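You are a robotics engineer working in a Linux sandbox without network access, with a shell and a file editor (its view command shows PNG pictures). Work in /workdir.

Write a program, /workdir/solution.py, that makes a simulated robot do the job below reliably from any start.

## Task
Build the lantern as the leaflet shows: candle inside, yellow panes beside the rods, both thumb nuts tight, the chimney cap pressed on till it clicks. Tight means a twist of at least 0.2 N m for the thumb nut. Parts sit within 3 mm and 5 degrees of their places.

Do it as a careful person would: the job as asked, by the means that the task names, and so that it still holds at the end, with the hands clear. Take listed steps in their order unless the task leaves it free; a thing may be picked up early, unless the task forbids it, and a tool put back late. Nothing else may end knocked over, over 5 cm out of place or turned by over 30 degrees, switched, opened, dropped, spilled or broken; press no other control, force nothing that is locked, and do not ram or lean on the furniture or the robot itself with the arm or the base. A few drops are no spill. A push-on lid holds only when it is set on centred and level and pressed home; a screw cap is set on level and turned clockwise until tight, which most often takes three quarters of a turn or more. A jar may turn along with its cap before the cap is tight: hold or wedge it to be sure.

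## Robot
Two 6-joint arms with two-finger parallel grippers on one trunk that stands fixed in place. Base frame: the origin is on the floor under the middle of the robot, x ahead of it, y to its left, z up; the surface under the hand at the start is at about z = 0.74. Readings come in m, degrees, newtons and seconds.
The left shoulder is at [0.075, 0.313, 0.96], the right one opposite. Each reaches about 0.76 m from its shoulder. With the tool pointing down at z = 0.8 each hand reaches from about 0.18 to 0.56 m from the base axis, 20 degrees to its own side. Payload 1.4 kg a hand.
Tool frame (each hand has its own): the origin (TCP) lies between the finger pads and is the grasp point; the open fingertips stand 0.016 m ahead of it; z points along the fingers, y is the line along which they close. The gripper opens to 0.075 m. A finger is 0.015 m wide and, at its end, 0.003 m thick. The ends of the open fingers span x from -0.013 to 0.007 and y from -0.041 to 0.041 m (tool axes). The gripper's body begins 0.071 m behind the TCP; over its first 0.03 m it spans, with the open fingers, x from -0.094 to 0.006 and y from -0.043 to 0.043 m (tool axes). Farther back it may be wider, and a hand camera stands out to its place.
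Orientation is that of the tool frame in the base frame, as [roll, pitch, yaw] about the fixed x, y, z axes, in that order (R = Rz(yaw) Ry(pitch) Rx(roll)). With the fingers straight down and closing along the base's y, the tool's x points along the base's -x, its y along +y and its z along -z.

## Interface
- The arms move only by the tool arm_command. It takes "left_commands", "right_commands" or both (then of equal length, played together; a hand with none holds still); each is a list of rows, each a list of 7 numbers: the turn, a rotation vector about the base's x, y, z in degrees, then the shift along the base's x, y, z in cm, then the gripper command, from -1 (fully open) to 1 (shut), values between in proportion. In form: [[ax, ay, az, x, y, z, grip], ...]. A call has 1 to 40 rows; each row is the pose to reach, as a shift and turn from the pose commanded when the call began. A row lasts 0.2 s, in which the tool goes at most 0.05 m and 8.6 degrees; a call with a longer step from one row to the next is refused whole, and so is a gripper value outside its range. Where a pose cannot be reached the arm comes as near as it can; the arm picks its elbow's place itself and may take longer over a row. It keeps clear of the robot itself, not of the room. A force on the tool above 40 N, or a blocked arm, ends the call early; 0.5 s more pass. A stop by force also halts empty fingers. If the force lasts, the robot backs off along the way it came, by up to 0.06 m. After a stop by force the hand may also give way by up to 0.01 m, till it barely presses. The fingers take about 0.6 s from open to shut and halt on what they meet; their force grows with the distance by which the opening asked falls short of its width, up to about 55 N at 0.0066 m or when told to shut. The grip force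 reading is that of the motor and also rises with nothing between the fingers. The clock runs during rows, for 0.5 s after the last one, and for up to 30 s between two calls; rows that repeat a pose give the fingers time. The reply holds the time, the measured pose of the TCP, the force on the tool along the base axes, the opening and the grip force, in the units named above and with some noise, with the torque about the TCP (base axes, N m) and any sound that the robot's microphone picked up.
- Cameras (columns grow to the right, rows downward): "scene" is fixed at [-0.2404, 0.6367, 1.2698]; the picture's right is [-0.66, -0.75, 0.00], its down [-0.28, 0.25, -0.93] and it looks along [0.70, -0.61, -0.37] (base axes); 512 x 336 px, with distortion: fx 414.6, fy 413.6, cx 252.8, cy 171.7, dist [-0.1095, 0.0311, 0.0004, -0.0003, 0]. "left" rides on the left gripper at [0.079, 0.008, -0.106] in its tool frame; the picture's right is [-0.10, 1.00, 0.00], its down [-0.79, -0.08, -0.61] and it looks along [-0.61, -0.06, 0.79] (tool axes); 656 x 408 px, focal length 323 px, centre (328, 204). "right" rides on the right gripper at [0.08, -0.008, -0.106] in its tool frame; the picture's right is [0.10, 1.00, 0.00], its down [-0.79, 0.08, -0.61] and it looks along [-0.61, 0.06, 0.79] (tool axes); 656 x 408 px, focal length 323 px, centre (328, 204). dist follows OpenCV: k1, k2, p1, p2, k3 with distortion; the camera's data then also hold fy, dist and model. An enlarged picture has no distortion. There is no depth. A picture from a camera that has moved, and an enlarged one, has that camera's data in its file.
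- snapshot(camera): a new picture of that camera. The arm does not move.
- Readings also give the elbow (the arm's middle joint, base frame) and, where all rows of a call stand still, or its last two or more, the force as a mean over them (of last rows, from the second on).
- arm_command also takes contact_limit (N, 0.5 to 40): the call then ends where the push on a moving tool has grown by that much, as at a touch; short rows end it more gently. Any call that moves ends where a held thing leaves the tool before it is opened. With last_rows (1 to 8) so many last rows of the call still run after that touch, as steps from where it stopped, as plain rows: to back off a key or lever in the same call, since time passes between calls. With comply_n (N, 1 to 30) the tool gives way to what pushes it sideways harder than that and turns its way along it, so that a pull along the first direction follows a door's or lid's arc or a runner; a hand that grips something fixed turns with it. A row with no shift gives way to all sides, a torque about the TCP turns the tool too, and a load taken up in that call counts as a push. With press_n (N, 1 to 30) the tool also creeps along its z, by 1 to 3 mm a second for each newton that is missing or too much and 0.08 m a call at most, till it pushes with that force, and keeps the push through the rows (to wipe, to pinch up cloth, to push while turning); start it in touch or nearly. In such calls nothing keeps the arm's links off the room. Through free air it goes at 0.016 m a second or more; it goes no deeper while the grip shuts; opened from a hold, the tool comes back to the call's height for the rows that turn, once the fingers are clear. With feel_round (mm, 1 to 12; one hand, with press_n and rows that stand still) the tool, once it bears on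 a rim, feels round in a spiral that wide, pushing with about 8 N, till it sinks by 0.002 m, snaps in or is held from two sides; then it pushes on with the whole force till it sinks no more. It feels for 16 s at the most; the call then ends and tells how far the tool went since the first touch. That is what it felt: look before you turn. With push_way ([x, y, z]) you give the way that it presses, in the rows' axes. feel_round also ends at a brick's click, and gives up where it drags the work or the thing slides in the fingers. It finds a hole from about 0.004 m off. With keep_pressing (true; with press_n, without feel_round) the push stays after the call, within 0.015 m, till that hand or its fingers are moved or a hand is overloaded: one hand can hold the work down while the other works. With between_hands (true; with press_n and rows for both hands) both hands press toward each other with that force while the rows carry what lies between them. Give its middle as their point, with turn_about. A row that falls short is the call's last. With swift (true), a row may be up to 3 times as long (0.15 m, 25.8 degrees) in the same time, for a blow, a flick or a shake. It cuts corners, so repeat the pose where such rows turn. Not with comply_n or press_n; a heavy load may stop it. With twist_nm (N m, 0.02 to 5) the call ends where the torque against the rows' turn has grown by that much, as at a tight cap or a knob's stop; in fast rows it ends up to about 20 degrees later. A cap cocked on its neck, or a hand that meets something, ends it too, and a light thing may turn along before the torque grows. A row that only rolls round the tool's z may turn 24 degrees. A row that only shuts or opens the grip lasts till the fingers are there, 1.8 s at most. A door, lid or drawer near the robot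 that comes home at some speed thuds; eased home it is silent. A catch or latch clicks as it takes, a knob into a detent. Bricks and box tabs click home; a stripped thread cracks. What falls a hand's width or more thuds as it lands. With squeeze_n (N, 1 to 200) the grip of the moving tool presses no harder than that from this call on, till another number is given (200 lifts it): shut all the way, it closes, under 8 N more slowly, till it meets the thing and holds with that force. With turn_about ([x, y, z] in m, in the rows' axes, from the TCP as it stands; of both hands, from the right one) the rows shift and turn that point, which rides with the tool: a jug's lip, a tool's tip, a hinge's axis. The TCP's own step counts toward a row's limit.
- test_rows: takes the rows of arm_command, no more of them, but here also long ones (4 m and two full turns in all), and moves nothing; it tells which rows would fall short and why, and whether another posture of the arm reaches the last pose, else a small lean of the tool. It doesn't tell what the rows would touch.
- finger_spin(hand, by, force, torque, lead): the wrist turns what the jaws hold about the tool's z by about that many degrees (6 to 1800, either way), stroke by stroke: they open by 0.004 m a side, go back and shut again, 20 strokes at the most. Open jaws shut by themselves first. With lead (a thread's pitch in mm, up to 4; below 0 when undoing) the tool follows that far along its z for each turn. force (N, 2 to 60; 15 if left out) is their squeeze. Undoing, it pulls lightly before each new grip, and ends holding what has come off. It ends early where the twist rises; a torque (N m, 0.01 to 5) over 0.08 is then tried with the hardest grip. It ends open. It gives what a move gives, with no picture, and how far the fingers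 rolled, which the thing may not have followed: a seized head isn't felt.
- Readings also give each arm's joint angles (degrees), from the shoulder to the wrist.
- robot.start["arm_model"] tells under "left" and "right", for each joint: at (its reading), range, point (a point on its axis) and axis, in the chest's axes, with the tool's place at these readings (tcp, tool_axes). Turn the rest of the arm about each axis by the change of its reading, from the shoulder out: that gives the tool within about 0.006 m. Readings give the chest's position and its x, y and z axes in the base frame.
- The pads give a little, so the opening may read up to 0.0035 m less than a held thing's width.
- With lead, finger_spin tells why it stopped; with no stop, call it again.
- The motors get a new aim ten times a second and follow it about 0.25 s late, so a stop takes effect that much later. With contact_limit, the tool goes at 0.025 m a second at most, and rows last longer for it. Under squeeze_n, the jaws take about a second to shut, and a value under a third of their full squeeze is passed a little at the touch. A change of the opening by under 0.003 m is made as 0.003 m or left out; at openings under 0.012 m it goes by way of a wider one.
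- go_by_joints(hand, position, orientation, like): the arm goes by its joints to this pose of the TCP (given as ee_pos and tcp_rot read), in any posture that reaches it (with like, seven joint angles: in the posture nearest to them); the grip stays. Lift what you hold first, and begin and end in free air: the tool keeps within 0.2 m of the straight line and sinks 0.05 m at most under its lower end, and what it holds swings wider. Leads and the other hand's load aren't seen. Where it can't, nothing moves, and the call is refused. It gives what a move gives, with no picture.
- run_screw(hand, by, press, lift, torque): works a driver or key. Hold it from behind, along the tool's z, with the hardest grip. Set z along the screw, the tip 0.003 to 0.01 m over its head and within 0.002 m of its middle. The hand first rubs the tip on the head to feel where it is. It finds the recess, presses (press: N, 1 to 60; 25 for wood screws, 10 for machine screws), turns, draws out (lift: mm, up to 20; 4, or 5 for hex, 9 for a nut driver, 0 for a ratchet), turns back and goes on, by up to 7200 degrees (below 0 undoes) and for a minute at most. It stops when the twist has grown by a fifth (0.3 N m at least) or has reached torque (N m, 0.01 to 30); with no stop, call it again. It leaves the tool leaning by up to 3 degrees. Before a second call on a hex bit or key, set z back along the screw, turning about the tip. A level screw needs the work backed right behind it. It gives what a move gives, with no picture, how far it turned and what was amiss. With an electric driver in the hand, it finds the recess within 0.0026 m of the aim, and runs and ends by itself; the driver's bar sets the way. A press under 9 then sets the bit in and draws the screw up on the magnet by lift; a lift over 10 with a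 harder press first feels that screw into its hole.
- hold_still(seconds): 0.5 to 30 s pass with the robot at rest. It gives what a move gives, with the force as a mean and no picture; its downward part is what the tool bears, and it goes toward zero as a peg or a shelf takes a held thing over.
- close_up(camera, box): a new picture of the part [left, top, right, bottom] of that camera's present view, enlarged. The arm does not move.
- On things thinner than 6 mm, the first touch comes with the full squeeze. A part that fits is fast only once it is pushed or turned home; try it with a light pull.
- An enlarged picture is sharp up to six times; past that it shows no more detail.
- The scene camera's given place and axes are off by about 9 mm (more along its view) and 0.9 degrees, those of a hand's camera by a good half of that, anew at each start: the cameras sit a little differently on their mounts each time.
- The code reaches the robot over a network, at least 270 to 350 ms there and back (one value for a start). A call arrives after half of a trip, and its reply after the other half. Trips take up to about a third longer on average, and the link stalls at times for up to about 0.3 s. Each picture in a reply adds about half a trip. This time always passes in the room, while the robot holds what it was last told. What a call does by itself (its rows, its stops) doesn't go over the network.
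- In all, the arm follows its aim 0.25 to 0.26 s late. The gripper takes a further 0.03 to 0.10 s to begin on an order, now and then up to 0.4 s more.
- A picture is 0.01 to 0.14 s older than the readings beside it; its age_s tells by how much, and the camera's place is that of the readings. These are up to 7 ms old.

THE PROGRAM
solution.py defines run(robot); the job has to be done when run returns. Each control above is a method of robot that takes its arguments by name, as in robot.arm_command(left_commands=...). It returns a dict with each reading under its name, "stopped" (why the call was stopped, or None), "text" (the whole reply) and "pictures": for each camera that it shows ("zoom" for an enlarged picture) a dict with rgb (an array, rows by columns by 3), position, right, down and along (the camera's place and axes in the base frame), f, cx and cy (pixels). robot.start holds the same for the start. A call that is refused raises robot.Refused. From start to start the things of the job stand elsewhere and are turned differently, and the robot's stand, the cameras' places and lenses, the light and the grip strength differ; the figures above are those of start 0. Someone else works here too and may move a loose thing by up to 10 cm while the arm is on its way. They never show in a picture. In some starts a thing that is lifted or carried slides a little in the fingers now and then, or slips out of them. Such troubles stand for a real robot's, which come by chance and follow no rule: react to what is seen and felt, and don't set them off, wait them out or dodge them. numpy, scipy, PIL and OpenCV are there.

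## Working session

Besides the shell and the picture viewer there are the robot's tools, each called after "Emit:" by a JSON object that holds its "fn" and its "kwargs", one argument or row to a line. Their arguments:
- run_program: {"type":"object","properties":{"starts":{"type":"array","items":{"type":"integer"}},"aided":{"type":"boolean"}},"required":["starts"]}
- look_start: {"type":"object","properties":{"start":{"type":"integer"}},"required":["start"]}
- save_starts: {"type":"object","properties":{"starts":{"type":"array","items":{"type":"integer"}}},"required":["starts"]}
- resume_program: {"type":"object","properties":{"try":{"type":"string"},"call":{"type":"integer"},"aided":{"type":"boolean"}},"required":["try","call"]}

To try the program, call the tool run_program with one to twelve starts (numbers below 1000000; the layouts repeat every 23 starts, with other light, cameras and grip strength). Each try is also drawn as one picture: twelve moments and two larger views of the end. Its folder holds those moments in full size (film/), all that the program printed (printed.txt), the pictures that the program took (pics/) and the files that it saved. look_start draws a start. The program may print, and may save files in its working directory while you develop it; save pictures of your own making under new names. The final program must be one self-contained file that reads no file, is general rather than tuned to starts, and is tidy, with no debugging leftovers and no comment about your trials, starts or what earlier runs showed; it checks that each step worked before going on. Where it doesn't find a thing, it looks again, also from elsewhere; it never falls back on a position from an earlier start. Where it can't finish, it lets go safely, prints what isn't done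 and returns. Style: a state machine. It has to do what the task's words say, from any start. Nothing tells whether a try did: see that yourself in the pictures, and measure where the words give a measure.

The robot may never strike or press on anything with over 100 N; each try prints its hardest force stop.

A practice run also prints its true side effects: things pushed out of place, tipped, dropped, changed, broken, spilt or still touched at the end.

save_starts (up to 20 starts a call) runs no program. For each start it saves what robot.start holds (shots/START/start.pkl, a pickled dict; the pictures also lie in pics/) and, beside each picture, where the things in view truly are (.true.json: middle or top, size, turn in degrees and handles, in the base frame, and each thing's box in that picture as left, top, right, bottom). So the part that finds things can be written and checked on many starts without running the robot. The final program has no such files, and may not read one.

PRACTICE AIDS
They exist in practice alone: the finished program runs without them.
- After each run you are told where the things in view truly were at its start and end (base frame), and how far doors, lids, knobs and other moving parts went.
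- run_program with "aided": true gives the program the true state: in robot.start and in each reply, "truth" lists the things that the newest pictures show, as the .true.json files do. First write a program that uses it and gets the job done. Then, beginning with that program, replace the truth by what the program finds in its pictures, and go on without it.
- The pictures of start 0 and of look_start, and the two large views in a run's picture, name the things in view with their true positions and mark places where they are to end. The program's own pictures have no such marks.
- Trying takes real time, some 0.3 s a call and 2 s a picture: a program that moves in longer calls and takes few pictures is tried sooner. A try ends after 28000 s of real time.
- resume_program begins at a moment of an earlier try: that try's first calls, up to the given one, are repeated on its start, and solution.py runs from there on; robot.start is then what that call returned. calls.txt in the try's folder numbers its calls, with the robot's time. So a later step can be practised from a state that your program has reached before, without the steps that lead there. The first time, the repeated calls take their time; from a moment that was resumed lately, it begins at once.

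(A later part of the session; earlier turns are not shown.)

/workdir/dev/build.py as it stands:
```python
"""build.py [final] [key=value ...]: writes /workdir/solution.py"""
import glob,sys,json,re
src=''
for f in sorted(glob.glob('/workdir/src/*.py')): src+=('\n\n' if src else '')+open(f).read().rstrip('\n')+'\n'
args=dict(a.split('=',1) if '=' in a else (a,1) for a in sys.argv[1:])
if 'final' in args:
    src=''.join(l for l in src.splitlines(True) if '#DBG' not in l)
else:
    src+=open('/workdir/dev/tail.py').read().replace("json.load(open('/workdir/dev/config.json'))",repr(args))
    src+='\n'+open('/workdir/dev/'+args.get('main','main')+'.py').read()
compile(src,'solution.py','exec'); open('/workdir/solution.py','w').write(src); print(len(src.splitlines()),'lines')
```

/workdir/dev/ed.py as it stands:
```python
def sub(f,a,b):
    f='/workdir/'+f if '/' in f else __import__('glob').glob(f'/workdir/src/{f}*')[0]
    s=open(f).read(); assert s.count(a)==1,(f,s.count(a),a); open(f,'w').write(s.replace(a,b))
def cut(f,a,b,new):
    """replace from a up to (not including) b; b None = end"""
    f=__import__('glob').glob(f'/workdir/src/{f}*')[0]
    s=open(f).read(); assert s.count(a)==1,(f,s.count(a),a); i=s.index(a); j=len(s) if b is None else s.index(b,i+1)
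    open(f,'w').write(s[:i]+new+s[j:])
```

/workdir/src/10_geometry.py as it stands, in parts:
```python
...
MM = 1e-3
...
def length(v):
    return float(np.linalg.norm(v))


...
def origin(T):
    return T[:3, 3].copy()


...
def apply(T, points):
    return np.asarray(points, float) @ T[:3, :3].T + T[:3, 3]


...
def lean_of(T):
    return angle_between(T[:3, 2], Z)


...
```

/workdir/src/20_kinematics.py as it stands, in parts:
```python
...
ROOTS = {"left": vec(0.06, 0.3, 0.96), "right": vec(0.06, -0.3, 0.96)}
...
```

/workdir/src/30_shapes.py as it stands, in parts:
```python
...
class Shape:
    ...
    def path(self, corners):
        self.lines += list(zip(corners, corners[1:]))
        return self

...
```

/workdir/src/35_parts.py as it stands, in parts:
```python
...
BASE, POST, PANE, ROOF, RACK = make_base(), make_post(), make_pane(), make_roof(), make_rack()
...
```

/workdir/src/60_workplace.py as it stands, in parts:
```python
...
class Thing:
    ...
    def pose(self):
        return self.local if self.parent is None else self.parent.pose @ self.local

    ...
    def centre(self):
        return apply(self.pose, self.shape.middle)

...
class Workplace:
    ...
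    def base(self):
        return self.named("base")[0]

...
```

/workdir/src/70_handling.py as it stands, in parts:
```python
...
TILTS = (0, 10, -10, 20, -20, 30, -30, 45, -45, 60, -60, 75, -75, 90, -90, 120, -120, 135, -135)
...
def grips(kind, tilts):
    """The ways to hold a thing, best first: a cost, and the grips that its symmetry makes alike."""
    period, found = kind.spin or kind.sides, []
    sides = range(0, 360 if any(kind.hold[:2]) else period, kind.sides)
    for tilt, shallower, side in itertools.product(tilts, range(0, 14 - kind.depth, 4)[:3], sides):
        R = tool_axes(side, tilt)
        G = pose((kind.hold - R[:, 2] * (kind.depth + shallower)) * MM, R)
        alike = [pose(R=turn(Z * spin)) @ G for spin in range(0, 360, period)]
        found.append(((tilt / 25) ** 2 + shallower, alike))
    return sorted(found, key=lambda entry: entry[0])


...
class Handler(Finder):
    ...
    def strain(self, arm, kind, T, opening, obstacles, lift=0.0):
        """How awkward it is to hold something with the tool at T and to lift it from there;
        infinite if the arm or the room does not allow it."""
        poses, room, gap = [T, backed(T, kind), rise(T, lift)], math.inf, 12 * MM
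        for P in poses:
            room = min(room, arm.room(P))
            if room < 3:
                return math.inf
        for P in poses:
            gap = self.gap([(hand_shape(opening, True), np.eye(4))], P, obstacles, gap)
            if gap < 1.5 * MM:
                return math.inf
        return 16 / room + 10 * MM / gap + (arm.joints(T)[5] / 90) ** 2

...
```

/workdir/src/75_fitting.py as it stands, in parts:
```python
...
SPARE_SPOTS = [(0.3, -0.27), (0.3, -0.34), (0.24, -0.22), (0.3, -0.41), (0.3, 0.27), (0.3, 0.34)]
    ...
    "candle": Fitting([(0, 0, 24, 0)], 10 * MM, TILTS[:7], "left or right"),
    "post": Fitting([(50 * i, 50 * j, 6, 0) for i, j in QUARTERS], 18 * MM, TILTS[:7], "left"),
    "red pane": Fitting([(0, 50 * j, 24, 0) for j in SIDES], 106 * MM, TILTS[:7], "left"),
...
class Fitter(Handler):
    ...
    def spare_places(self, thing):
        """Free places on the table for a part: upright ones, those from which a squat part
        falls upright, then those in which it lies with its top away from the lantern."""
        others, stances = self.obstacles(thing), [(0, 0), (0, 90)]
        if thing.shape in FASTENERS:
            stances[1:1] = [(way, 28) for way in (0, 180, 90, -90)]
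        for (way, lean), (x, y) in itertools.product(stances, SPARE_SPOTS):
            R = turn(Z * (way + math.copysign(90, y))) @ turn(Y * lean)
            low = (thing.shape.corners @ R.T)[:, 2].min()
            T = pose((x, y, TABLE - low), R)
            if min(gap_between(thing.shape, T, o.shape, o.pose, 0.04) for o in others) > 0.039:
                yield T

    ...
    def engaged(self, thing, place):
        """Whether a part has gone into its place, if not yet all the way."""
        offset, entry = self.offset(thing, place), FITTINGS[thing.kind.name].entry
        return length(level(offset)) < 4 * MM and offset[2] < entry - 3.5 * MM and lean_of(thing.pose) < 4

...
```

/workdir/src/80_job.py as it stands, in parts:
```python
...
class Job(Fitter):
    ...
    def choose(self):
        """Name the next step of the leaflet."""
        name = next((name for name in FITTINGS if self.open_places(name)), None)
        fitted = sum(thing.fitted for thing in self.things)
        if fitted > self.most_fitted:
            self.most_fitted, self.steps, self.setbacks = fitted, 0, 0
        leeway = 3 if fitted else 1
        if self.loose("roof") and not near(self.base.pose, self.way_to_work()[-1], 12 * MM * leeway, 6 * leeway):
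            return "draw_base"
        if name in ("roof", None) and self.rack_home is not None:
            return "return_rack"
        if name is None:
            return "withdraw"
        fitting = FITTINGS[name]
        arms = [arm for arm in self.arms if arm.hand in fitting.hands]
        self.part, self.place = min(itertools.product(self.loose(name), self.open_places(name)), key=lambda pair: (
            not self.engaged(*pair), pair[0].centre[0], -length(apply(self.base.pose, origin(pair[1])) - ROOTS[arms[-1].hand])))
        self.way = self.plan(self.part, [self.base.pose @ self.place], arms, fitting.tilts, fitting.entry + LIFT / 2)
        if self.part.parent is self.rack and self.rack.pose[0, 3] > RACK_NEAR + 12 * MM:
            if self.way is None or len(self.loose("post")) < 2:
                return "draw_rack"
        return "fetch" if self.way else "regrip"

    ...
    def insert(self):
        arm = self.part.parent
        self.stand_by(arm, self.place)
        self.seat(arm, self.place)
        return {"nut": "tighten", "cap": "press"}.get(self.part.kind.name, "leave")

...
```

```bash
cd /workdir && python3 - <<'E'
import sys; sys.path.insert(0,'dev')
from ed import *
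sub('70','range(0, 14 - kind.depth, 4)[:3]','range(0, 16 - kind.depth, 4)[:3]')
sub('70','if gap < 1.5 * MM:','if gap < 1.1 * MM:')
sub('75','18 * MM, TILTS[:7], "left")','18 * MM, TILTS[:11], "left")')
sub('75','''            stances[1:1] = [(way, 28) for way in (0, 180, 90, -90)]
''','''            stances[1:1] = [(way, 28) for way in (0, 180, 90, -90)]
        if thing.shape is POST and cdist([thing.pose[:2, 3]], SPARE_SPOTS).min() > 20 * MM:
            stances.reverse()
''')
sub('80','not self.engaged(*pair), pair[0].centre[0], -length(apply(self.base.pose, origin(pair[1])) - ROOTS[arms[-1].hand])))','''not self.engaged(*pair), lean_of(pair[0].pose) > 10, pair[0].centre[0],
            -length(apply(self.base.pose, origin(pair[1])) - ROOTS[arms[-1].hand])))''')
E
python3 dev/build.py setbacks=5
```

```text
2387 lines
```

Emit:
{"fn": "run_program", "kwargs": {
  "starts": [12,3],
  "aided": true
}}

```text
start 12: the program ran to its end; ended at 1925 s after 777 calls; force stops 0; side effects: none; picture: runs/030_start12/film.png
truly, at the start (base frame, m): lantern base middle [0.491, 0.025, 0.813], turned -77.0 degrees; grooved post middle [0.582, 0.187, 0.812], turned -93.0 degrees; grooved post middle [0.536, 0.189, 0.812], turned -93.0 degrees; grooved post middle [0.49, 0.191, 0.812], turned -93.0 degrees; grooved post middle [0.444, 0.193, 0.812], turned -93.0 degrees; red glass pane middle [0.585, 0.293, 0.802], turned -93.0 degrees; red glass pane middle [0.539, 0.295, 0.802], turned -93.0 degrees; yellow glass pane middle [0.496, 0.297, 0.802], turned -93.0 degrees; yellow glass pane middle [0.451, 0.299, 0.802], turned -93.0 degrees; pillar candle middle [0.478, -0.107, 0.759], turned -180.0 degrees; lantern roof middle [0.607, -0.308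, 0.781], turned 80.0 degrees; thumb nut middle [0.438, -0.242, 0.752], turned -88.0 degrees; thumb nut middle [0.485, -0.287, 0.757], turned 90.0 degrees; chimney cap middle [0.45, -0.394, 0.752], turned 44.0 degrees; teal t-shirt middle [0.503, 0.539, 0.772], its own corners (two of the hem, then the upper outer ends) [[0.424, 0.535, 0.741], [0.496, 0.543, 0.741], [0.552, 0.441, 0.741], [0.448, 0.616, 0.741]], the middle of its top edge [0.587, 0.517, 0.745], 20% lying open; square parts board middle [0.56, -0.26, 0.745], turned -90.0 degrees
truly, at the end (base frame, m): lantern base middle [0.289, -0.019, 0.813], turned -76.0 degrees; grooved post middle [0.229, 0.018, 0.808], turned -166.0 degrees; grooved post middle [0.326, 0.042, 0.808], turned -166.0 degrees; grooved post middle [0.253, -0.08, 0.808], turned -166.0 degrees; grooved post middle [0.35, -0.055, 0.808], turned -166.0 degrees; red glass pane middle [0.241, -0.031, 0.816], turned 104.0 degrees; red glass pane middle [0.338, -0.007, 0.816], turned 104.0 degrees; yellow glass pane middle [0.277, 0.03, 0.816], turned -166.0 degrees; yellow glass pane middle [0.302, -0.068, 0.816], turned -166.0 degrees; pillar candle middle [0.289, -0.018, 0.794], turned -104.0 degrees; lantern roof middle [0.29, -0.018, 0.901], turned 104.0 degrees; thumb nut middle [0.309, -0.096, 0.882], turned -15.0 degrees; thumb nut middle [0.27, 0.059, 0.882], turned 23.0 degrees; chimney cap middle [0.29, -0.018, 0.936], turned 57.0 degrees; pane stand middle [0.52, 0.256, 0.757], turned -93.0 degrees; square parts board middle [0.56, -0.26, 0.745], turned -90.0 degrees

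start 3: the program ran to its end; ended at 1059 s after 308 calls; force stops 0; side effects: none; picture: runs/030_start3/film.png
truly, at the start (base frame, m): lantern base middle [0.466, 0.041, 0.813], turned -108.0 degrees; grooved post middle [0.62, 0.25, 0.812], turned -91.0 degrees; grooved post middle [0.574, 0.25, 0.812], turned -91.0 degrees; grooved post middle [0.528, 0.251, 0.812], turned -91.0 degrees; grooved post middle [0.482, 0.251, 0.812], turned -91.0 degrees; red glass pane middle [0.619, 0.356, 0.802], turned -91.0 degrees; red glass pane middle [0.573, 0.356, 0.802], turned -91.0 degrees; yellow glass pane middle [0.53, 0.356, 0.802], turned -91.0 degrees; yellow glass pane middle [0.484, 0.357, 0.802], turned -91.0 degrees; pillar candle middle [0.524, -0.171, 0.78], turned 169.0 degrees; lantern roof middle [0.644, -0.244, 0.781], turned 98.0 degrees; thumb nut middle [0.419, -0.193, 0.747], turned 139.0 degrees; thumb nut middle [0.476, -0.232, 0.757], turned 92.0 degrees; chimney cap middle [0.489, -0.341, 0.752], turned -132.0 degrees; square parts board middle [0.55, -0.202, 0.745], turned -88.0 degrees; teal t-shirt middle [0.503, 0.589, 0.772], its own corners (two of the hem, then the upper outer ends) [[0.424, 0.585, 0.741], [0.496, 0.593, 0.741], [0.552, 0.491, 0.741], [0.448, 0.666, 0.741]], the middle of its top edge [0.587, 0.566, 0.745], 20% lying open
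truly, at the end (base frame, m): lantern base middle [0.466, 0.041, 0.813], turned -108.0 degrees; grooved post middle [0.62, 0.25, 0.812], turned -91.0 degrees; grooved post middle [0.574, 0.25, 0.812], turned -91.0 degrees; grooved post middle [0.528, 0.251, 0.812], turned -91.0 degrees; grooved post middle [0.482, 0.251, 0.812], turned -91.0 degrees; red glass pane middle [0.619, 0.356, 0.802], turned -91.0 degrees; red glass pane middle [0.573, 0.356, 0.802], turned -91.0 degrees; yellow glass pane middle [0.53, 0.356, 0.802], turned -91.0 degrees; yellow glass pane middle [0.484, 0.357, 0.802], turned -91.0 degrees; pillar candle middle [0.524, -0.171, 0.78], turned 169.0 degrees; lantern roof middle [0.644, -0.244, 0.781], turned 98.0 degrees; thumb nut middle [0.419, -0.193, 0.747], turned 139.0 degrees; square parts board middle [0.55, -0.202, 0.745], turned -88.0 degrees; lantern leaflet middle [0.792, 0.117, 0.873], turned -92.0 degrees; pane stand middle [0.551, 0.316, 0.757], turned -91.0 degrees; striped cloth middle [0.477, -0.515, 0.761], its own corners [[0.583, -0.501, 0.753], [0.55, -0.593, 0.741], [0.472, -0.566, 0.788], [0.414, -0.419, 0.741]], 25% lying open
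```

```bash
cd /workdir; W=210 ./s 030_start3 'find' | grep -v 'poised\|n 0 ' | head -42; echo; W=170 ./s 030_start12 | grep 'TROUBLE\|=====\|press\|found' | cut -c1-120
```

```text
## /workdir/runs/030_start3
23 t48 ===== find 
25 t50 large rack share 0.92 n 697 [[557. 316.7 737.6] yaw -0.8 lean 0.4]
26 t50 redness [0.13, 0.28, 1.1, 1.4] [np.float64(-0.06), np.float64(-0.02), np.float64(0.02), np.float64(0.06)]
28 t60 large roof share 0.81 n 185 [[650.7 -245.9 747.3] yaw 98.2 lean 0.1]
29 t60 large board share 0.99 n 88 [[558. -203.5 736.8] yaw 1.8 lean 0.0]
34 t72 identify nut share 0.92 n 258 [[427.1 -192.9 739.5] yaw 0.0 lean 0.2] [(0.95, 'nut', 0), (0.7, 'nut', 180), (0.62, 'nut', 3), (0.41, 'cap', 31), (0.4, 'nut', 34)]
34 t72 found nut [[427.1 -192.9 739.5] yaw 0.0 lean 0.2]
38 t82 identify cap share 0.99 n 250 [[496.7 -342.2 739.7] yaw 0.0 lean 0.2] [(1.02, 'cap', 0), (0.81, 'cap', 6), (0.74, 'cap', 180), (0.56, 'cap', 34), (0.51, 'cap', 10)]
38 t82 found cap [[496.7 -342.2 739.7] yaw 0.0 lean 0.2]
42 t91 identify nut share 0.98 n 261 [[484.2 -231.3 749.7] yaw 0.0 lean 0.2] [(1.01, 'nut', 0), (0.72, 'nut', 180), (0.47, 'nut', 28), (0.42, 'nut', 28), (0.37, 'nut', 57)]
42 t91 found nut [[484.2 -231.3 749.7] yaw 0.0 lean 0.2]
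46 t102 identify candle share 0.06 n 412 [[634.7 555.3 740.4] yaw 0.0 lean 1.4] [(0.09, 'candle', 1), (0.03, 'candle', 90), (0.02, 'candle', 69), (0.01, 'candle', 65), (0.01, 'candle', 91)]
52 t120 identify candle share 0.46 n 374 [[721.5 -32.1 760.6] yaw 5.7 lean 91.0] [(0.46, 'candle', 91), (0.35, 'candle', 89), (0.2, 'candle', 69), (0.14, 'candle', 0), (0.05, 'candle', 66)]
58 t141 identify candle share 0.26 n 305 [[730.9 126.5 755.4] yaw 98.8 lean 92.8] [(0.26, 'candle', 93), (0.26, 'candle', 91), (0.23, 'candle', 68), (0.14, 'candle', 0), (0.11, 'candle', 85)]
64 t182 identify candle share 0.24 n 125 [[147.7 -87.6 739.6] yaw -0.0 lean 0.5] [(0.27, 'candle', 1), (0.03, 'candle', 71), (0.02, 'candle', 71), (0.0, 'candle', 90), (0.0, 'candle', 90)]
70 t200 identify candle share 0.19 n 327 [[724.4 -6.8 724.9] yaw 1.8 lean 0.5] [(0.22, 'candle', 1), (0.17, 'candle', 65), (0.17, 'candle', 72), (0.14, 'candle', 91), (0.14, 'candle', 90)]
76 t214 identify candle share 0.21 n 323 [[489. -480.3 735.3] yaw 0.0 lean 1.2] [(0.24, 'candle', 1), (0.23, 'candle', 74), (0.23, 'candle', 80), (0.15, 'candle', 101), (0.1, 'candle', 100)]
82 t230 identify candle share 0.49 n 352 [[715.9 -18.5 765.6] yaw -12.0 lean 89.5] [(0.49, 'candle', 90), (0.48, 'candle', 90), (0.31, 'candle', 71), (0.27, 'candle', 1), (0.12, 'candle', 80)]
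88 t274 identify candle share 0.40 n 128 [[104.9 41. 757.8] yaw 94.8 lean 91.4] [(0.4, 'candle', 91), (0.32, 'candle', 1), (0.07, 'candle', 71), (0.0, 'candle', 70), (0.0, 'candle', 90)]
88 t274 TROUBLE find not to be seen: candle
88 t274 ===== recover 
88 t274 ===== find 
94 t292 identify candle share 0.05 n 363 [[732.4 644. 736.6] yaw 0.0 lean 0.2] [(0.08, 'candle', 0), (0.01, 'candle', 91), (0.0, 'candle', 63), (0.0, 'candle', 71), (0.0, 'candle', 90)]
100 t307 identify candle share 0.47 n 372 [[716.4 -87.1 762.8] yaw 169.4 lean 88.6] [(0.47, 'candle', 89), (0.46, 'candle', 91), (0.29, 'candle', 74), (0.25, 'candle', 1), (0.07, 'candle', 67)]
108 t359 identify candle share 0.29 n 120 [[146. -96.9 739.6] yaw -0.0 lean 1.1] [(0.32, 'candle', 1), (0.3, 'candle', 80), (0.0, 'candle', 70), (0.0, 'candle', 90), (0.0, 'candle', 90)]
114 t378 identify candle share 0.17 n 294 [[552.6 -439.2 760.6] yaw -20.7 lean 92.0] [(0.17, 'candle', 92), (0.15, 'candle', 71), (0.1, 'candle', 1), (0.09, 'candle', 95), (0.05, 'candle', 46)]
120 t391 identify candle share 0.29 n 378 [[473.2 -458.7 766.9] yaw 46.8 lean 91.7] [(0.29, 'candle', 92), (0.26, 'candle', 68), (0.25, 'candle', 90), (0.24, 'candle', 1), (0.18, 'candle', 101)]
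126 t408 identify candle share 0.42 n 217 [[679.3 326.2 748.7] yaw -121.2 lean 82.7] [(0.42, 'candle', 83), (0.17, 'candle', 72), (0.14, 'candle', 0), (0.04, 'candle', 89), (0.03, 'candle', 92)]
132 t423 identify candle share 0.25 n 354 [[380.1 -507.2 752.5] yaw -2.8 lean 1.9] [(0.28, 'candle', 2), (0.19, 'candle', 73), (0.18, 'candle', 92), (0.18, 'candle', 89), (0.15, 'candle', 67)]
132 t423 TROUBLE find not to be seen: candle
132 t423 ===== recover 
132 t423 ===== find 
138 t440 identify candle share 0.26 n 301 [[655.8 607.2 753.1] yaw -178.0 lean 83.3] [(0.26, 'candle', 83), (0.14, 'candle', 83), (0.09, 'candle', 66), (0.07, 'candle', 0), (0.07, 'candle', 69)]
144 t453 identify candle share 0.47 n 319 [[715.7 -85.8 764. ] yaw 162.6 lean 88.3] [(0.47, 'candle', 88), (0.29, 'candle', 71), (0.29, 'candle', 91), (0.25, 'candle', 73), (0.22, 'candle', 1)]
152 t501 identify candle share 0.31 n 115 [[152. -128.2 734.1] yaw -0.0 lean 0.7] [(0.34, 'candle', 1), (0.03, 'candle', 67), (0.02, 'candle', 90), (0.0, 'candle', 90), (0.0, 'candle', 70)]
158 t518 identify candle share 0.41 n 346 [[700.7 -78. 770.9] yaw -0.2 lean 89.8] [(0.41, 'candle', 90), (0.35, 'candle', 90), (0.31, 'candle', 74), (0.29, 'candle', 73), (0.26, 'candle', 1)]
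164 t534 identify candle share 0.24 n 332 [[511.7 -540.5 731.6] yaw 0.1 lean 0.7] [(0.27, 'candle', 1), (0.27, 'candle', 70), (0.19, 'candle', 74), (0.16, 'candle', 93), (0.13, 'candle', 85)]
170 t548 identify candle share 0.28 n 399 [[736.8 -66.4 755.8] yaw 110.8 lean 71.8] [(0.28, 'candle', 72), (0.21, 'candle', 90), (0.17, 'candle', 89), (0.16, 'candle', 1), (np.float64(0.04), 'candle', 64)]
176 t565 identify candle share 0.32 n 347 [[433.3 -527.4 751.6] yaw 155.7 lean 69.6] [(0.32, 'candle', 70), (0.24, 'candle', 1), (0.23, 'candle', 92), (0.21, 'candle', 87), (0.11, 'candle', 68)]
176 t565 TROUBLE find not to be seen: candle
176 t565 ===== recover 

0 t0 ===== survey 
23 t48 ===== find 
34 t77 found cap [[444.9 -396.1 740.2] yaw 0.1 lean 0.4]
38 t86 found nut [[480.6 -288.6 750.3] yaw 0.0 lean 0.2]
42 t93 found nut [[440.5 -242.8 752.8] yaw 2.3 lean 90.4]
46 t105 found candle [[472.7 -137.1 758.5] yaw 90.7 lean 89.6]
46 t105 ===== draw_base 
59 t149 ===== draw_base 
83 t208 ===== regrip candle
95 t248 ===== fetch candle
114 t289 ===== fetch post
143 t350 ===== fetch post
167 t402 ===== fetch post
217 t512 ===== draw_rack 
228 t536 ===== fetch post
253 t601 ===== fetch red pane
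276 t662 ===== fetch red pane
299 t720 ===== fetch yellow pane
343 t857 TROUBLE insert the yellow pane does not go home
343 t857 ===== recover 
344 t863 ===== find 
381 t965 TROUBLE insert the yellow pane does not go home
381 t965 ===== recover 
382 t971 ===== find 
398 t996 TROUBLE leave the yellow pane did not stay in its place
398 t996 ===== recover 
398 t996 ===== find 
398 t996 ===== fetch yellow pane
415 t1042 ===== fetch yellow pane
444 t1111 ===== return_rack 
456 t1137 ===== fetch roof
480 t1199 ===== fetch nut
495 t1241 ===== tighten 
588 t1445 ===== find 
594 t1469 ===== find 
599 t1482 ===== regrip nut
610 t1515 ===== fetch nut
624 t1552 ===== tighten 
721 t1766 ===== find 
727 t1794 ===== find 
731 t1801 ===== fetch cap
753 t1858 ===== press 
758 t1869 press 3 [0.73 -0.65 -1.63] [-2.6, -1.8, 0.7] 26
759 t1871 press 6 [1.35 -0.83 -3.48 ] [0.7, -0.8, 4.6] 26.5
760 t1873 press 9 [1.56 -0.72 -3.96] [1.1, 0.4, 8.6] 26.3
761 t1874 press 12 [1.76 -0.60 -4.77] [-2.7, -4.6, 10.0] 26.5
762 t1876 press 15 [2.48 -1.34 -5.06] [-0.1, 0.4, 15.2] 26.7
763 t1877 press 18 [2.39 -1.52 -6.37] snap [-1.3, -1.9, 15.9] 27
766 t1882 ===== find 
772 t1912 ===== find 
776 t1920 ===== withdraw 
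```

```bash
cd /workdir && ls && wc -l src/* && cat src/65_finding.py
```

```text
dev
old
pics
r
runs
s
shots
solution.py
src
start0
t
tmp
    17 src/00_head.py
   127 src/10_geometry.py
    69 src/20_kinematics.py
   150 src/30_shapes.py
   109 src/35_parts.py
   294 src/40_vision.py
   139 src/50_calibration.py
   153 src/55_arm.py
   226 src/60_workplace.py
   283 src/65_finding.py
   191 src/70_handling.py
   275 src/75_fitting.py
   227 src/80_job.py
  2260 total
# ---------------------------------------------------------------- finding things

REGION = vec(0.14, -0.62), vec(0.72, 0.6)
# Places from which a hand looks round: x, y, heading and tilt.
LOOKOUTS = {"left": [(0.28, 0.24, -8, 27), (0.29, 0.16, -20, 14), (0.29, 0.36, 5, 18), (0.24, 0.2, -30, 0)],
            "right": [(0.28, -0.17, 5, 26), (0.3, -0.16, 5, 13), (0.3, -0.34, 0, 18), (0.24, -0.2, 30, 0)]}


def attitudes(kind, step):
    """The ways in which a part may lie."""
    spins = np.arange(0, kind.spin or 1, step)
    found = [turn(Z * spin) for spin in spins]
    for lean in kind.leans[1:]:
        headings = np.arange(0, 1 if lean == 180 else 360, step if lean > 45 else 2 * step)
        found += [turn(Z * way) @ turn(Y * lean) for way in headings]
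    return found


def spots_of(kind, picture, within):
    """Spots in the patches of a part's colour that a picture shows within a mask."""
    height, least = TABLE + min(kind.shape.extent[2], 0.03), min(0.2 * kind.shape.radius ** 2, 3e-4)
    mask = (picture.colours[kind.colours[0]] & within).astype(np.uint8)
    mask = cv2.morphologyEx(mask, cv2.MORPH_OPEN, np.ones((3, 3), np.uint8))
    labels = cv2.connectedComponents(mask)[1]
    v, u = np.nonzero(labels)
    spots, labels = picture.at_height(np.column_stack([u, v]), height), labels[v, u]
    areas = picture.local(spots)[:, 2] ** 3 / (picture.eye[2] - height) / picture.f ** 2
    inside = ((spots[:, :2] > REGION[0]) & (spots[:, :2] < REGION[1])).all(1)
    found = []
    for label in np.nonzero(np.bincount(labels, areas * inside) > least)[0]:
        patch, area = spots[inside & (labels == label)], areas[inside & (labels == label)]
        cells = ((patch - patch.min(0)) // 0.065).astype(int) @ (1, 100, 0)
        found += [patch[cells == cell].mean(0) for cell in np.unique(cells)
                  if area[cells == cell].sum() > least]
    return found


class Finder(Workplace):
    """Finds things in the pictures of the hand cameras and keeps the calibration up to date."""

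    def see_fingers(self, arm):
        given, shape = self.calibration.given_mounts[arm.hand], hand_shape(arm.opening)
        data = self.robot.snapshot(camera=arm.hand)["pictures"][arm.hand]
        picture = Picture(data, given, 0.05 * MM)
        guesses = [pose(Z * depth * MM) for depth in (-12, -4, 4, 12)]
        start = best_first(search(picture, shape, guesses, 40, 4, keep_height=False))[0][1]
        fit = fit_edges([picture], shape, np.eye(4), spread(5 * MM, 0.35), [start], (20, 12, 6, 3))
        note("fingers", [picture], shape, fit)  #DBG
        if fit.share > 0.8:
            self.calibration.see_fingers(arm.hand, inverse(given) @ fit.pose, fit.info)
        return fit.share > 0.8

    def look_round(self, arm, number):
        """Go to a lookout and take a picture."""
        x, y, yaw, tilt = LOOKOUTS[arm.hand][number]
        self.travel(arm, pose((x, y, 1.0 + 0.002 * tilt), tool_axes(yaw, tilt)))
        picture = self.look(arm)
        picture.blockers = self.blockers(arm, ())
        return picture

    def floor(self, spot):
        """The height of what lies under a spot."""
        for name, top in (("base", 24), ("board", 10), ("rack", 10)):
            for thing in self.named(name):
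                if not thing.lost and (np.abs(apply(inverse(thing.pose), spot)[:2]) < thing.shape.extent[:2]).all():
                    return TABLE + top * MM
        return TABLE

    def resting(self, picture, shape, R, spot):
        """The pose of a part that is turned by R, rests on what is under it and is seen at a spot."""
        corners = (shape.corners - shape.middle) @ R.T
        foot = corners[corners[:, 2] < corners[:, 2].min() + 0.3 * MM].mean(0)
        pixel = picture.pixels(spot)
        spot = picture.at_height(pixel, TABLE + 5 * MM - foot[2])
        spot = picture.at_height(pixel, self.floor(spot + foot) - foot[2])
        return pose(spot - R @ shape.middle, R)

    def doubt(self, arm, T, shift, angle):
        """The covariance of a thing's seen pose, with so much doubt of its own."""
        return self.calibration.doubt(arm.hand, arm.q, T) + spread(shift, angle)

    def find_large(self, arm, picture, kind, shape):
        """The best fit of one of the large, upright things in a picture."""
        guesses, within = [], picture.unclaimed()
        for spot in spots_of(kind, picture, within):
            place = vec(*spot[:2], self.floor(spot))
            guesses += [pose(place, R) for R in attitudes(kind, 10)]
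        found = best_first(search(picture, shape, guesses, 54, 3))[:30]
        found = best_first([(score * picture.coloured(shape, T, kind.colours, within), T)
                            for score, T in found])
        best = None
        for _, T in found[:4]:
            doubt = self.doubt(arm, T, vec(12, 12, 3) * MM, vec(1, 1, 5))
            fit = locate(picture, shape, T, doubt, rounds=2)
            if picture.coloured(shape, fit.pose, kind.colours, within) > 0.55 and fit.count > 40:
                best = max(best or fit, fit, key=lambda f: f.share)
                if best.share > 0.88:
                    break
        note(f"large {kind.name}", [picture], shape, best)  #DBG
        return best if best and best.share > 0.6 else None

    def frame(self, thing):
        """A thing with what stands firmly on it: the things, and their joint shape."""
        things = [thing, *(other for other in self.group(thing)
                           if other is not thing and other.shape in (POST, ROOF))]
        shape = Shape(thing.shape.smooth)
        for other in things:
            shape.add(other.shape, np.eye(4) if other is thing else other.local)
        return things, shape

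    def anchor(self, arm, picture):
        """Place a picture by the base that it shows, and learn from the difference."""
        things, shape = self.frame(self.base)
        picture.blockers, picture.slack = self.blockers(arm, things), 0.1 * MM
        doubt = self.doubt(arm, self.base.pose, 0, 0)
        fit = locate(picture, shape, self.base.pose, doubt, rounds=5)
        good = fit.share > 0.73 and fit.count > 60
        note("anchor", [picture], shape, fit, step_between(self.base.pose, fit.pose), Quiet((self.base.pose, doubt)))  #DBG
        if good:
            seen = inverse(picture.place) @ fit.pose
            self.calibration.see_base(arm.hand, arm.q, seen, fit.info)
            picture.place = self.base.pose @ inverse(seen)
        picture.slack = 0.25 * MM if good else 1.5 * MM
        return good

    def lookouts(self, first):
        """Pictures from one lookout after the other, by the given arm first, if its hand is empty."""
        for arm in (first, self.other(first)):
            for number in range(0 if arm.held else len(LOOKOUTS[arm.hand])):
                yield arm, self.look_round(arm, number)

    def find_base(self):
        base, shape = self.base, self.frame(self.base)[1]
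        seen = self.find_fixture(self.right, base.kind, shape, base)
        before = yaw_of(base.pose)
        self.calibration.place_base(flat_pose(*seen[:2, 3], TABLE, before + wrap(yaw_of(seen) - before, 180)), 15 * MM, 4)

    def view_base(self, arm, swing_by, elevation):
        things, shape = self.frame(self.base)
        points = apply(self.base.pose, shape.corners)
        azimuth = heading(self.base.centre - ROOTS[arm.hand]) + swing_by
        self.travel(arm, self.vantage(arm, things, points, 0.3, elevation, azimuth))
        return self.anchor(arm, self.look(arm, points, 2))

    def find_fixture(self, first, kind, shape, stale=None):
        """The pose of a large thing; stale is that thing, if it was known to be somewhere else."""
        for arm, picture in self.lookouts(first):
            picture.blockers = self.blockers(arm, self.group(stale) if stale else ())
            fit = self.find_large(arm, picture, kind, shape)
            if fit and fit.share > 0.75:
                spot = picture.at_height(picture.pixels(origin(fit.pose)), TABLE)
                return fit.pose if kind.shape is ROOF else flat_pose(*spot, yaw_of(fit.pose))
        raise Trouble(f"the {kind.name} is nowhere to be seen")

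    def seen_at(self, kind, T):
        """Where two views show a part that is thought to be near the pose T; None if they don't."""
        shape, spot = kind.shape, apply(T, kind.shape.middle)
        arm = self.nearest_arm(spot)
        pictures = self.two_views(arm, spot, shape.radius + 15 * MM, [])
        doubt = self.doubt(arm, T, 4 * MM, 2)
        starts = [locate(picture, shape, T, doubt, 0.8).pose for picture in pictures]
        fit = fit_edges(pictures, shape, T, doubt, starts, (6, 4, 3))
        coloured = max(picture.coloured(shape, fit.pose, kind.colours, picture.clear > 0) for picture in pictures)
        note(f"seen_at {kind.name}", pictures, shape, fit, step_between(T, fit.pose), coloured)  #DBG
        return fit.pose if fit.share > 0.72 and fit.count > 25 and coloured > 0.2 else None

    def nearest_arm(self, spot):
        return min(self.arms, key=lambda arm: length(spot - ROOTS[arm.hand]) + bool(arm.held))

    def two_views(self, arm, spot, radius, tried):
        points = spot + radius * np.vstack([np.eye(3), -np.eye(3)]) * (0.4, 0.4, 0.1) + Z * 5 * MM
        pictures = []
        for elevation in (54, 36):
            self.travel(arm, self.vantage(arm, (), points, 0.24, elevation, tried=tried))
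            picture = self.look(arm, spot + 2.5 * (points - spot), 3.5)
            picture.blockers = self.blockers(arm, ())
            pictures.append(picture)
            tried.append(unit(spot - picture.eye))
        return pictures

    def candidates(self, picture, kinds):
        """Where small parts of these kinds may be, likeliest first."""
        within, found = picture.unclaimed(), []
        for kind in kinds:
            for spot in spots_of(kind, picture, within):
                guesses = [self.resting(picture, kind.shape, R, spot) for R in attitudes(kind, 30)]
                reach = 0.8 * kind.shape.radius * picture.f / length(spot - picture.eye)
                for score, T in best_first(search(picture, kind.shape, guesses, reach, 1))[:3]:
                    score *= picture.coloured(kind.shape, T, kind.colours, within)
                    found.append((score, apply(T, kind.shape.middle)))
        spots = []
        for score, spot in best_first(found):
            if score > 0.03 and all(length(spot - other) > 25 * MM for _, other in spots):
                spots.append((score, spot))
        return [spot for _, spot in spots]

    def identify(self, pictures, kinds, spot):
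        """The part that two views of a spot show: its kind and its fit."""
        tried = []
        for kind in kinds:
            shape, turns, found = kind.shape, attitudes(kind, 15), []
            for picture in pictures:
                guesses = [self.resting(picture, shape, R, spot) for R in turns]
                pixels_per_metre = picture.f / length(spot - picture.eye)
                scale = int(np.clip(shape.radius * pixels_per_metre / 20, 2, 4))
                found.append(search(picture, shape, guesses, 0.025 * pixels_per_metre, scale))
            ranked = best_first([(sum(score for score, _ in views), [T for _, T in views])
                                 for views in zip(*found)])
            for lean in kind.leans:
                for _, starts in [entry for entry in ranked if abs(lean_of(entry[1][0]) - lean) < 1][:2]:
                    doubt = spread(6 * MM, vec(1, 1, 8) * (10 if lean % 180 else 1))
                    fit = fit_edges(pictures, shape, between(*starts, 0.5), doubt, starts, (12, 8, 5, 3))
                    coloured = max(picture.coloured(shape, fit.pose, kind.colours, picture.clear > 0)
                                   for picture in pictures)
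                    tried.append((fit.share * min(1, 2 * coloured) + 0.03 * (lean == 0), kind, fit))
        score, kind, fit = best_first(tried)[0]
        note(f"identify {kind.name}", pictures, kind.shape, fit, Quiet((spot,)), [(round(s, 2), k.name, round(lean_of(f.pose))) for s, k, f in best_first(tried)[:5]])  #DBG
        return score, kind, fit.pose

    def examine(self, spot, kinds):
        """Look closely at a spot; gives the part that lies there, or None."""
        arm, tried = self.nearest_arm(spot), []
        for _ in range(2):
            pictures = self.two_views(arm, spot, max(kind.shape.radius for kind in kinds) + 15 * MM, tried)
            score, kind, T = self.identify(pictures, kinds, spot)
            if score > 0.76:
                return Thing(kind, squared(kind, wick_up(pictures, T) if kind.shape is CANDLE else T))
            if score < 0.6:
                break
            spot = apply(T, kind.shape.middle)
        return None

    def find_small(self, wanted):
        """Look for parts, given as a list of names with one entry for each, till all are found."""
        wanted, examined = list(wanted), []
        for _, picture in self.lookouts(self.left if "post" in wanted else self.right):
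            for colour in ("brass", "white", "red"):
                kinds = [KINDS[name] for name in sorted(set(wanted)) if KINDS[name].colours[0] == colour]
                count = sum(KINDS[name] in kinds for name in wanted)
                spots = [spot for spot in self.candidates(picture, kinds)
                         if sum(length(spot - old) < 20 * MM for old in examined) < 2]
                for spot in spots[:count]:
                    if any(length(spot - thing.centre) < 20 * MM for thing in self.things):
                        continue
                    examined.append(spot)
                    thing = self.examine(spot, kinds)
                    if thing and thing.kind.name in wanted and not any(
                            length(thing.centre - other.centre) < 12 * MM for other in self.things):
                        wanted.remove(thing.kind.name)
                        self.things.append(thing)
                        say("found", thing.kind.name, thing.pose)  #DBG
            if not wanted:
                return
        raise Trouble(f"not to be seen: {', '.join(wanted)}")


def squared(kind, T):
    """The same pose of a round part, but with its y axis level."""
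    axis = T[:3, 2]
    if kind.spin or abs(axis[2]) > 0.9999:
        return T
    across = unit(np.cross(Z, axis))
    return pose(origin(T), np.column_stack([np.cross(across, axis), across, axis]))


def wick_up(pictures, T):
    """Of a candle's two poses, end for end, the one in which the pictures show its wick."""
    def evidence(P):
        wick = apply(P, [(0, 0, z * MM) for z in np.linspace(60.5, 65, 6)])
        seen = []
        for picture in pictures:
            pixels = picture.pixels(wick)
            shown = picture.shows(pixels) & ~hidden(picture.eye, wick, [*picture.blockers, Blocker(CANDLE, P, 0)])
            if shown.sum() > 3:
                size = int(3 * MM * picture.f / length(wick[0] - picture.eye)) | 1
                light = picture.tones[:, :, 0]
                around = cv2.morphologyEx(light, cv2.MORPH_CLOSE, np.ones((size, size)))
                thin = cv2.dilate(1 - (light + 0.01) / (around + 0.01), np.ones((size, size)))
                seen.append(np.median(sample(thin, pixels[shown][None])))
        return np.mean(seen) if seen else 0.46
    flipped = T @ pose(2 * CANDLE.middle, turn(Y * 180))
    say("wick", evidence(T), evidence(flipped), T)  #DBG
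    return max(T, flipped, key=evidence)
```

```bash
cd /workdir && cat src/80_job.py
```

```text
# ---------------------------------------------------------------- the job

WORK_SPOT, RACK_NEAR = (0.285, -0.02), 0.455
PATIENCE = 40  # steps in which no part gets fitted


class Job(Fitter):
    """The state machine: each state does one step and names the next."""

    def __init__(self, robot):
        super().__init__(robot)
        self.part = self.place = self.way = self.rack_home = None
        self.things.append(Thing(KINDS["base"], np.eye(4), self.calibration))
        self.surveyed, self.steps, self.most_fitted, self.strays = False, 0, 0, []

    def work(self, state):
        while state != "done":
            if checkpoint(self, state): break  #DBG
            self.steps += 1
            try:
                state = getattr(self, state)() if self.steps < PATIENCE else self.give_up()
            except (Trouble, self.robot.Refused) as trouble:
                say("TROUBLE", state, trouble)  #DBG
                print(f"{state}: {trouble}")
                state, self.setbacks = "recover", self.setbacks + 1

    def survey(self):
        """Learn how the arms and cameras truly sit, by looking at the fingers and at the base."""
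        for arm in self.arms:
            self.see_fingers(arm)
        self.park(self.left)
        self.find_base()
        for arm in (self.right, self.left):
            seen = [self.view_base(arm, *view) for view in ((0, 50), (-40, 45), (40, 55), (0, 72))]
            self.park(arm)
            if sum(seen) < 3:
                raise Trouble("the base is not seen well")
        self.surveyed, self.base.lost = True, False
        return "find"

    def find(self):
        """Look for all that has not been found yet, or has been lost."""
        if self.base.lost:
            free = [arm for arm in self.arms if not arm.held]
            self.calibration.place_base(self.base.pose, 4 * MM, 2.5)
            self.base.lost = not all([self.view_base(arm, 0, 40) for arm in free])
            if self.base.lost:
                self.find_base()
            return "find"
        if not self.named("rack"):
            self.stock_rack()
        if self.rack.lost:
            self.rack.put(self.find_fixture(self.left, self.rack.kind, self.frame(self.rack)[1], self.rack))
            self.rack.lost = False
        self.strays += [thing for thing in self.things if thing.lost]
        self.things = [thing for thing in self.things if not thing.lost]
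        for thing in self.strays[:]:
            if self.trace(thing):
                self.strays.remove(thing)
                self.things.append(thing)
        for name in ("roof", "board"):
            if not self.named(name):
                self.things.append(Thing(KINDS[name], self.find_fixture(self.right, KINDS[name], KINDS[name].shape)))
        missing = [name for name, fitting in FITTINGS.items() for _ in fitting.places[len(self.named(name)):]]
        if missing:
            self.find_small(missing)
        self.strays = []
        return "insert" if self.part and self.part.parent in self.arms else "choose"

    def trace(self, thing):
        """Whether a lost part is seen at its place on the base, or back in the rack."""
        thing.lost = False
        for place in self.open_places(thing.kind.name):
            if length(level(self.offset(thing, place))) < 25 * MM:
                T = self.seen_at(thing.kind, self.base.pose @ place)
                if T is not None:
                    self.settled(thing, T, place)
                    return True
        if thing.slot is not None and self.seen_at(thing.kind, self.rack.pose @ thing.slot) is not None:
            thing.parent, thing.local = self.rack, thing.slot
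            return True
        return False

    def stock_rack(self):
        """Find the rack, and tell its panes apart by their colour."""
        posts = [pose(vec(x, -66, 10) * MM) for x in RACK_ROW]
        panes = [flat_pose(x * MM, 40 * MM, 10 * MM, 90) for x in RACK_ROW]
        full = Shape().add(RACK, np.eye(4))
        for slot in posts:
            full.add(POST, slot)
        rack = Thing(KINDS["rack"], self.find_fixture(self.left, KINDS["rack"], full))
        picture = self.look(self.left)
        strip = [(x * MM, 0, z * MM) for x in range(-35, 36, 5) for z in (85, 90, 95)]
        panes.sort(key=lambda slot: picture.redness(apply(rack.pose @ slot, strip)))
        say("redness", [round(picture.redness(apply(rack.pose @ slot, strip)), 2) for slot in panes], [slot[0, 3] for slot in panes])  #DBG
        self.things.append(rack)
        for name, slot in zip(["post"] * 4 + ["yellow pane"] * 2 + ["red pane"] * 2, posts + panes):
            self.things.append(Thing(KINDS[name], slot, rack))
            self.things[-1].slot = slot

    def recover(self):
        """After trouble, let go of all but a part that is on its way to the lantern."""
        for arm in self.arms:
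            thing = arm.held
            gripped = thing and arm.grips(thing.kind)
            if gripped and (thing is not self.part or self.way is None):
                self.put_away(arm)
            elif gripped and not (thing.shape in FASTENERS and self.engaged(thing, self.place)):
                self.lift_clear(arm, self.place)
            elif arm.busy_with:
                if thing:
                    thing.put(thing.pose)
                    thing.lost = True
                self.let_go(arm.busy_with, arm)
        return "find" if self.surveyed else "survey"

    def way_to_work(self):
        """Poses that take the base back toward the robot, then sideways and round to the work spot."""
        (x, y, _), yaw = origin(self.base.pose), yaw_of(self.base.pose)
        askew = wrap(90 - yaw, 180)
        change = vec(WORK_SPOT[0] - x, WORK_SPOT[1] - y, askew - np.clip(askew, -12, 12))
        count = int(np.abs(change * (1, 1, 2 * MM)).sum() / 0.035) + 2
        return [flat_pose(x + change[0] * (1 - (1 - s) ** 2), y + change[1] * s ** 2, TABLE, yaw + change[2] * s ** 2)
                for s in np.linspace(0, 1, count)]

    def draw_base(self):
        self.way = None
        self.shove(self.base, self.way_to_work(), self.arms)
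        return "choose"

    def choose(self):
        """Name the next step of the leaflet."""
        name = next((name for name in FITTINGS if self.open_places(name)), None)
        fitted = sum(thing.fitted for thing in self.things)
        if fitted > self.most_fitted:
            self.most_fitted, self.steps, self.setbacks = fitted, 0, 0
        leeway = 3 if fitted else 1
        if self.loose("roof") and not near(self.base.pose, self.way_to_work()[-1], 12 * MM * leeway, 6 * leeway):
            return "draw_base"
        if name in ("roof", None) and self.rack_home is not None:
            return "return_rack"
        if name is None:
            return "withdraw"
        fitting = FITTINGS[name]
        arms = [arm for arm in self.arms if arm.hand in fitting.hands]
        self.part, self.place = min(itertools.product(self.loose(name), self.open_places(name)), key=lambda pair: (
            not self.engaged(*pair), lean_of(pair[0].pose) > 10, pair[0].centre[0],
            -length(apply(self.base.pose, origin(pair[1])) - ROOTS[arms[-1].hand])))
        self.way = self.plan(self.part, [self.base.pose @ self.place], arms, fitting.tilts, fitting.entry + LIFT / 2)
        if self.part.parent is self.rack and self.rack.pose[0, 3] > RACK_NEAR + 12 * MM:
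            if self.way is None or len(self.loose("post")) < 2:
                return "draw_rack"
        return "fetch" if self.way else "regrip"

    def draw_rack(self):
        x, y, _ = origin(self.rack.pose)
        if self.rack_home is None:
            self.rack_home = self.rack.pose
        self.move_rack(flat_pose(RACK_NEAR, max(y, 0.21), TABLE, np.clip(yaw_of(self.rack.pose), -20, 15)))
        return "choose"

    def return_rack(self):
        self.move_rack(self.rack_home)
        if near(self.rack.pose, self.rack_home, 15 * MM, 12):
            self.rack_home = None
        return "choose"

    def move_rack(self, T):
        self.way = None
        count = int(length(origin(T) - origin(self.rack.pose)) / 0.03) + 2
        self.shove(self.rack, [between(self.rack.pose, T, s) for s in np.linspace(0, 1, count)], [self.left])

    def regrip(self):
        self.set_aside(self.part)
        return "choose"

    def fetch(self):
        self.place = inverse(self.base.pose) @ self.way.end
        self.pick_up(self.part, self.way, 0 if self.engaged(self.part, self.place) else LIFT)
        return "insert"

    def insert(self):
        arm = self.part.parent
        self.stand_by(arm, self.place)
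        self.seat(arm, self.place)
        return {"nut": "tighten", "cap": "press"}.get(self.part.kind.name, "leave")

    def tighten(self):
        arm = self.part.parent
        self.park(self.other(arm))
        self.hand_over(arm)
        self.screw_down(arm, self.part, self.place)
        self.part.fast = True
        self.let_go(self.part.kind, arm)
        return "find"

    def press(self):
        arm = self.part.parent
        self.hand_over(arm)
        self.press_home(arm, self.part)
        self.part.fast = True
        self.let_go(self.part.kind, arm)
        return "find"

    def leave(self):
        self.release(self.part.parent, self.place)
        return "choose"

    def withdraw(self):
        for arm in self.arms:
            self.park(arm)
        return "done"

    def give_up(self):
        """Put down what the hands hold, draw them back and tell what is not done."""
        self.way = None
        for step in (self.recover, self.withdraw):
            try:
                step()
            except (Trouble, self.robot.Refused) as trouble:
                print(f"give_up: {trouble}")
        print("Not done:", ", ".join(name for name in FITTINGS for _ in self.open_places(name)))
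        return "done"


def run(robot):
    Job(robot).work("survey")
```

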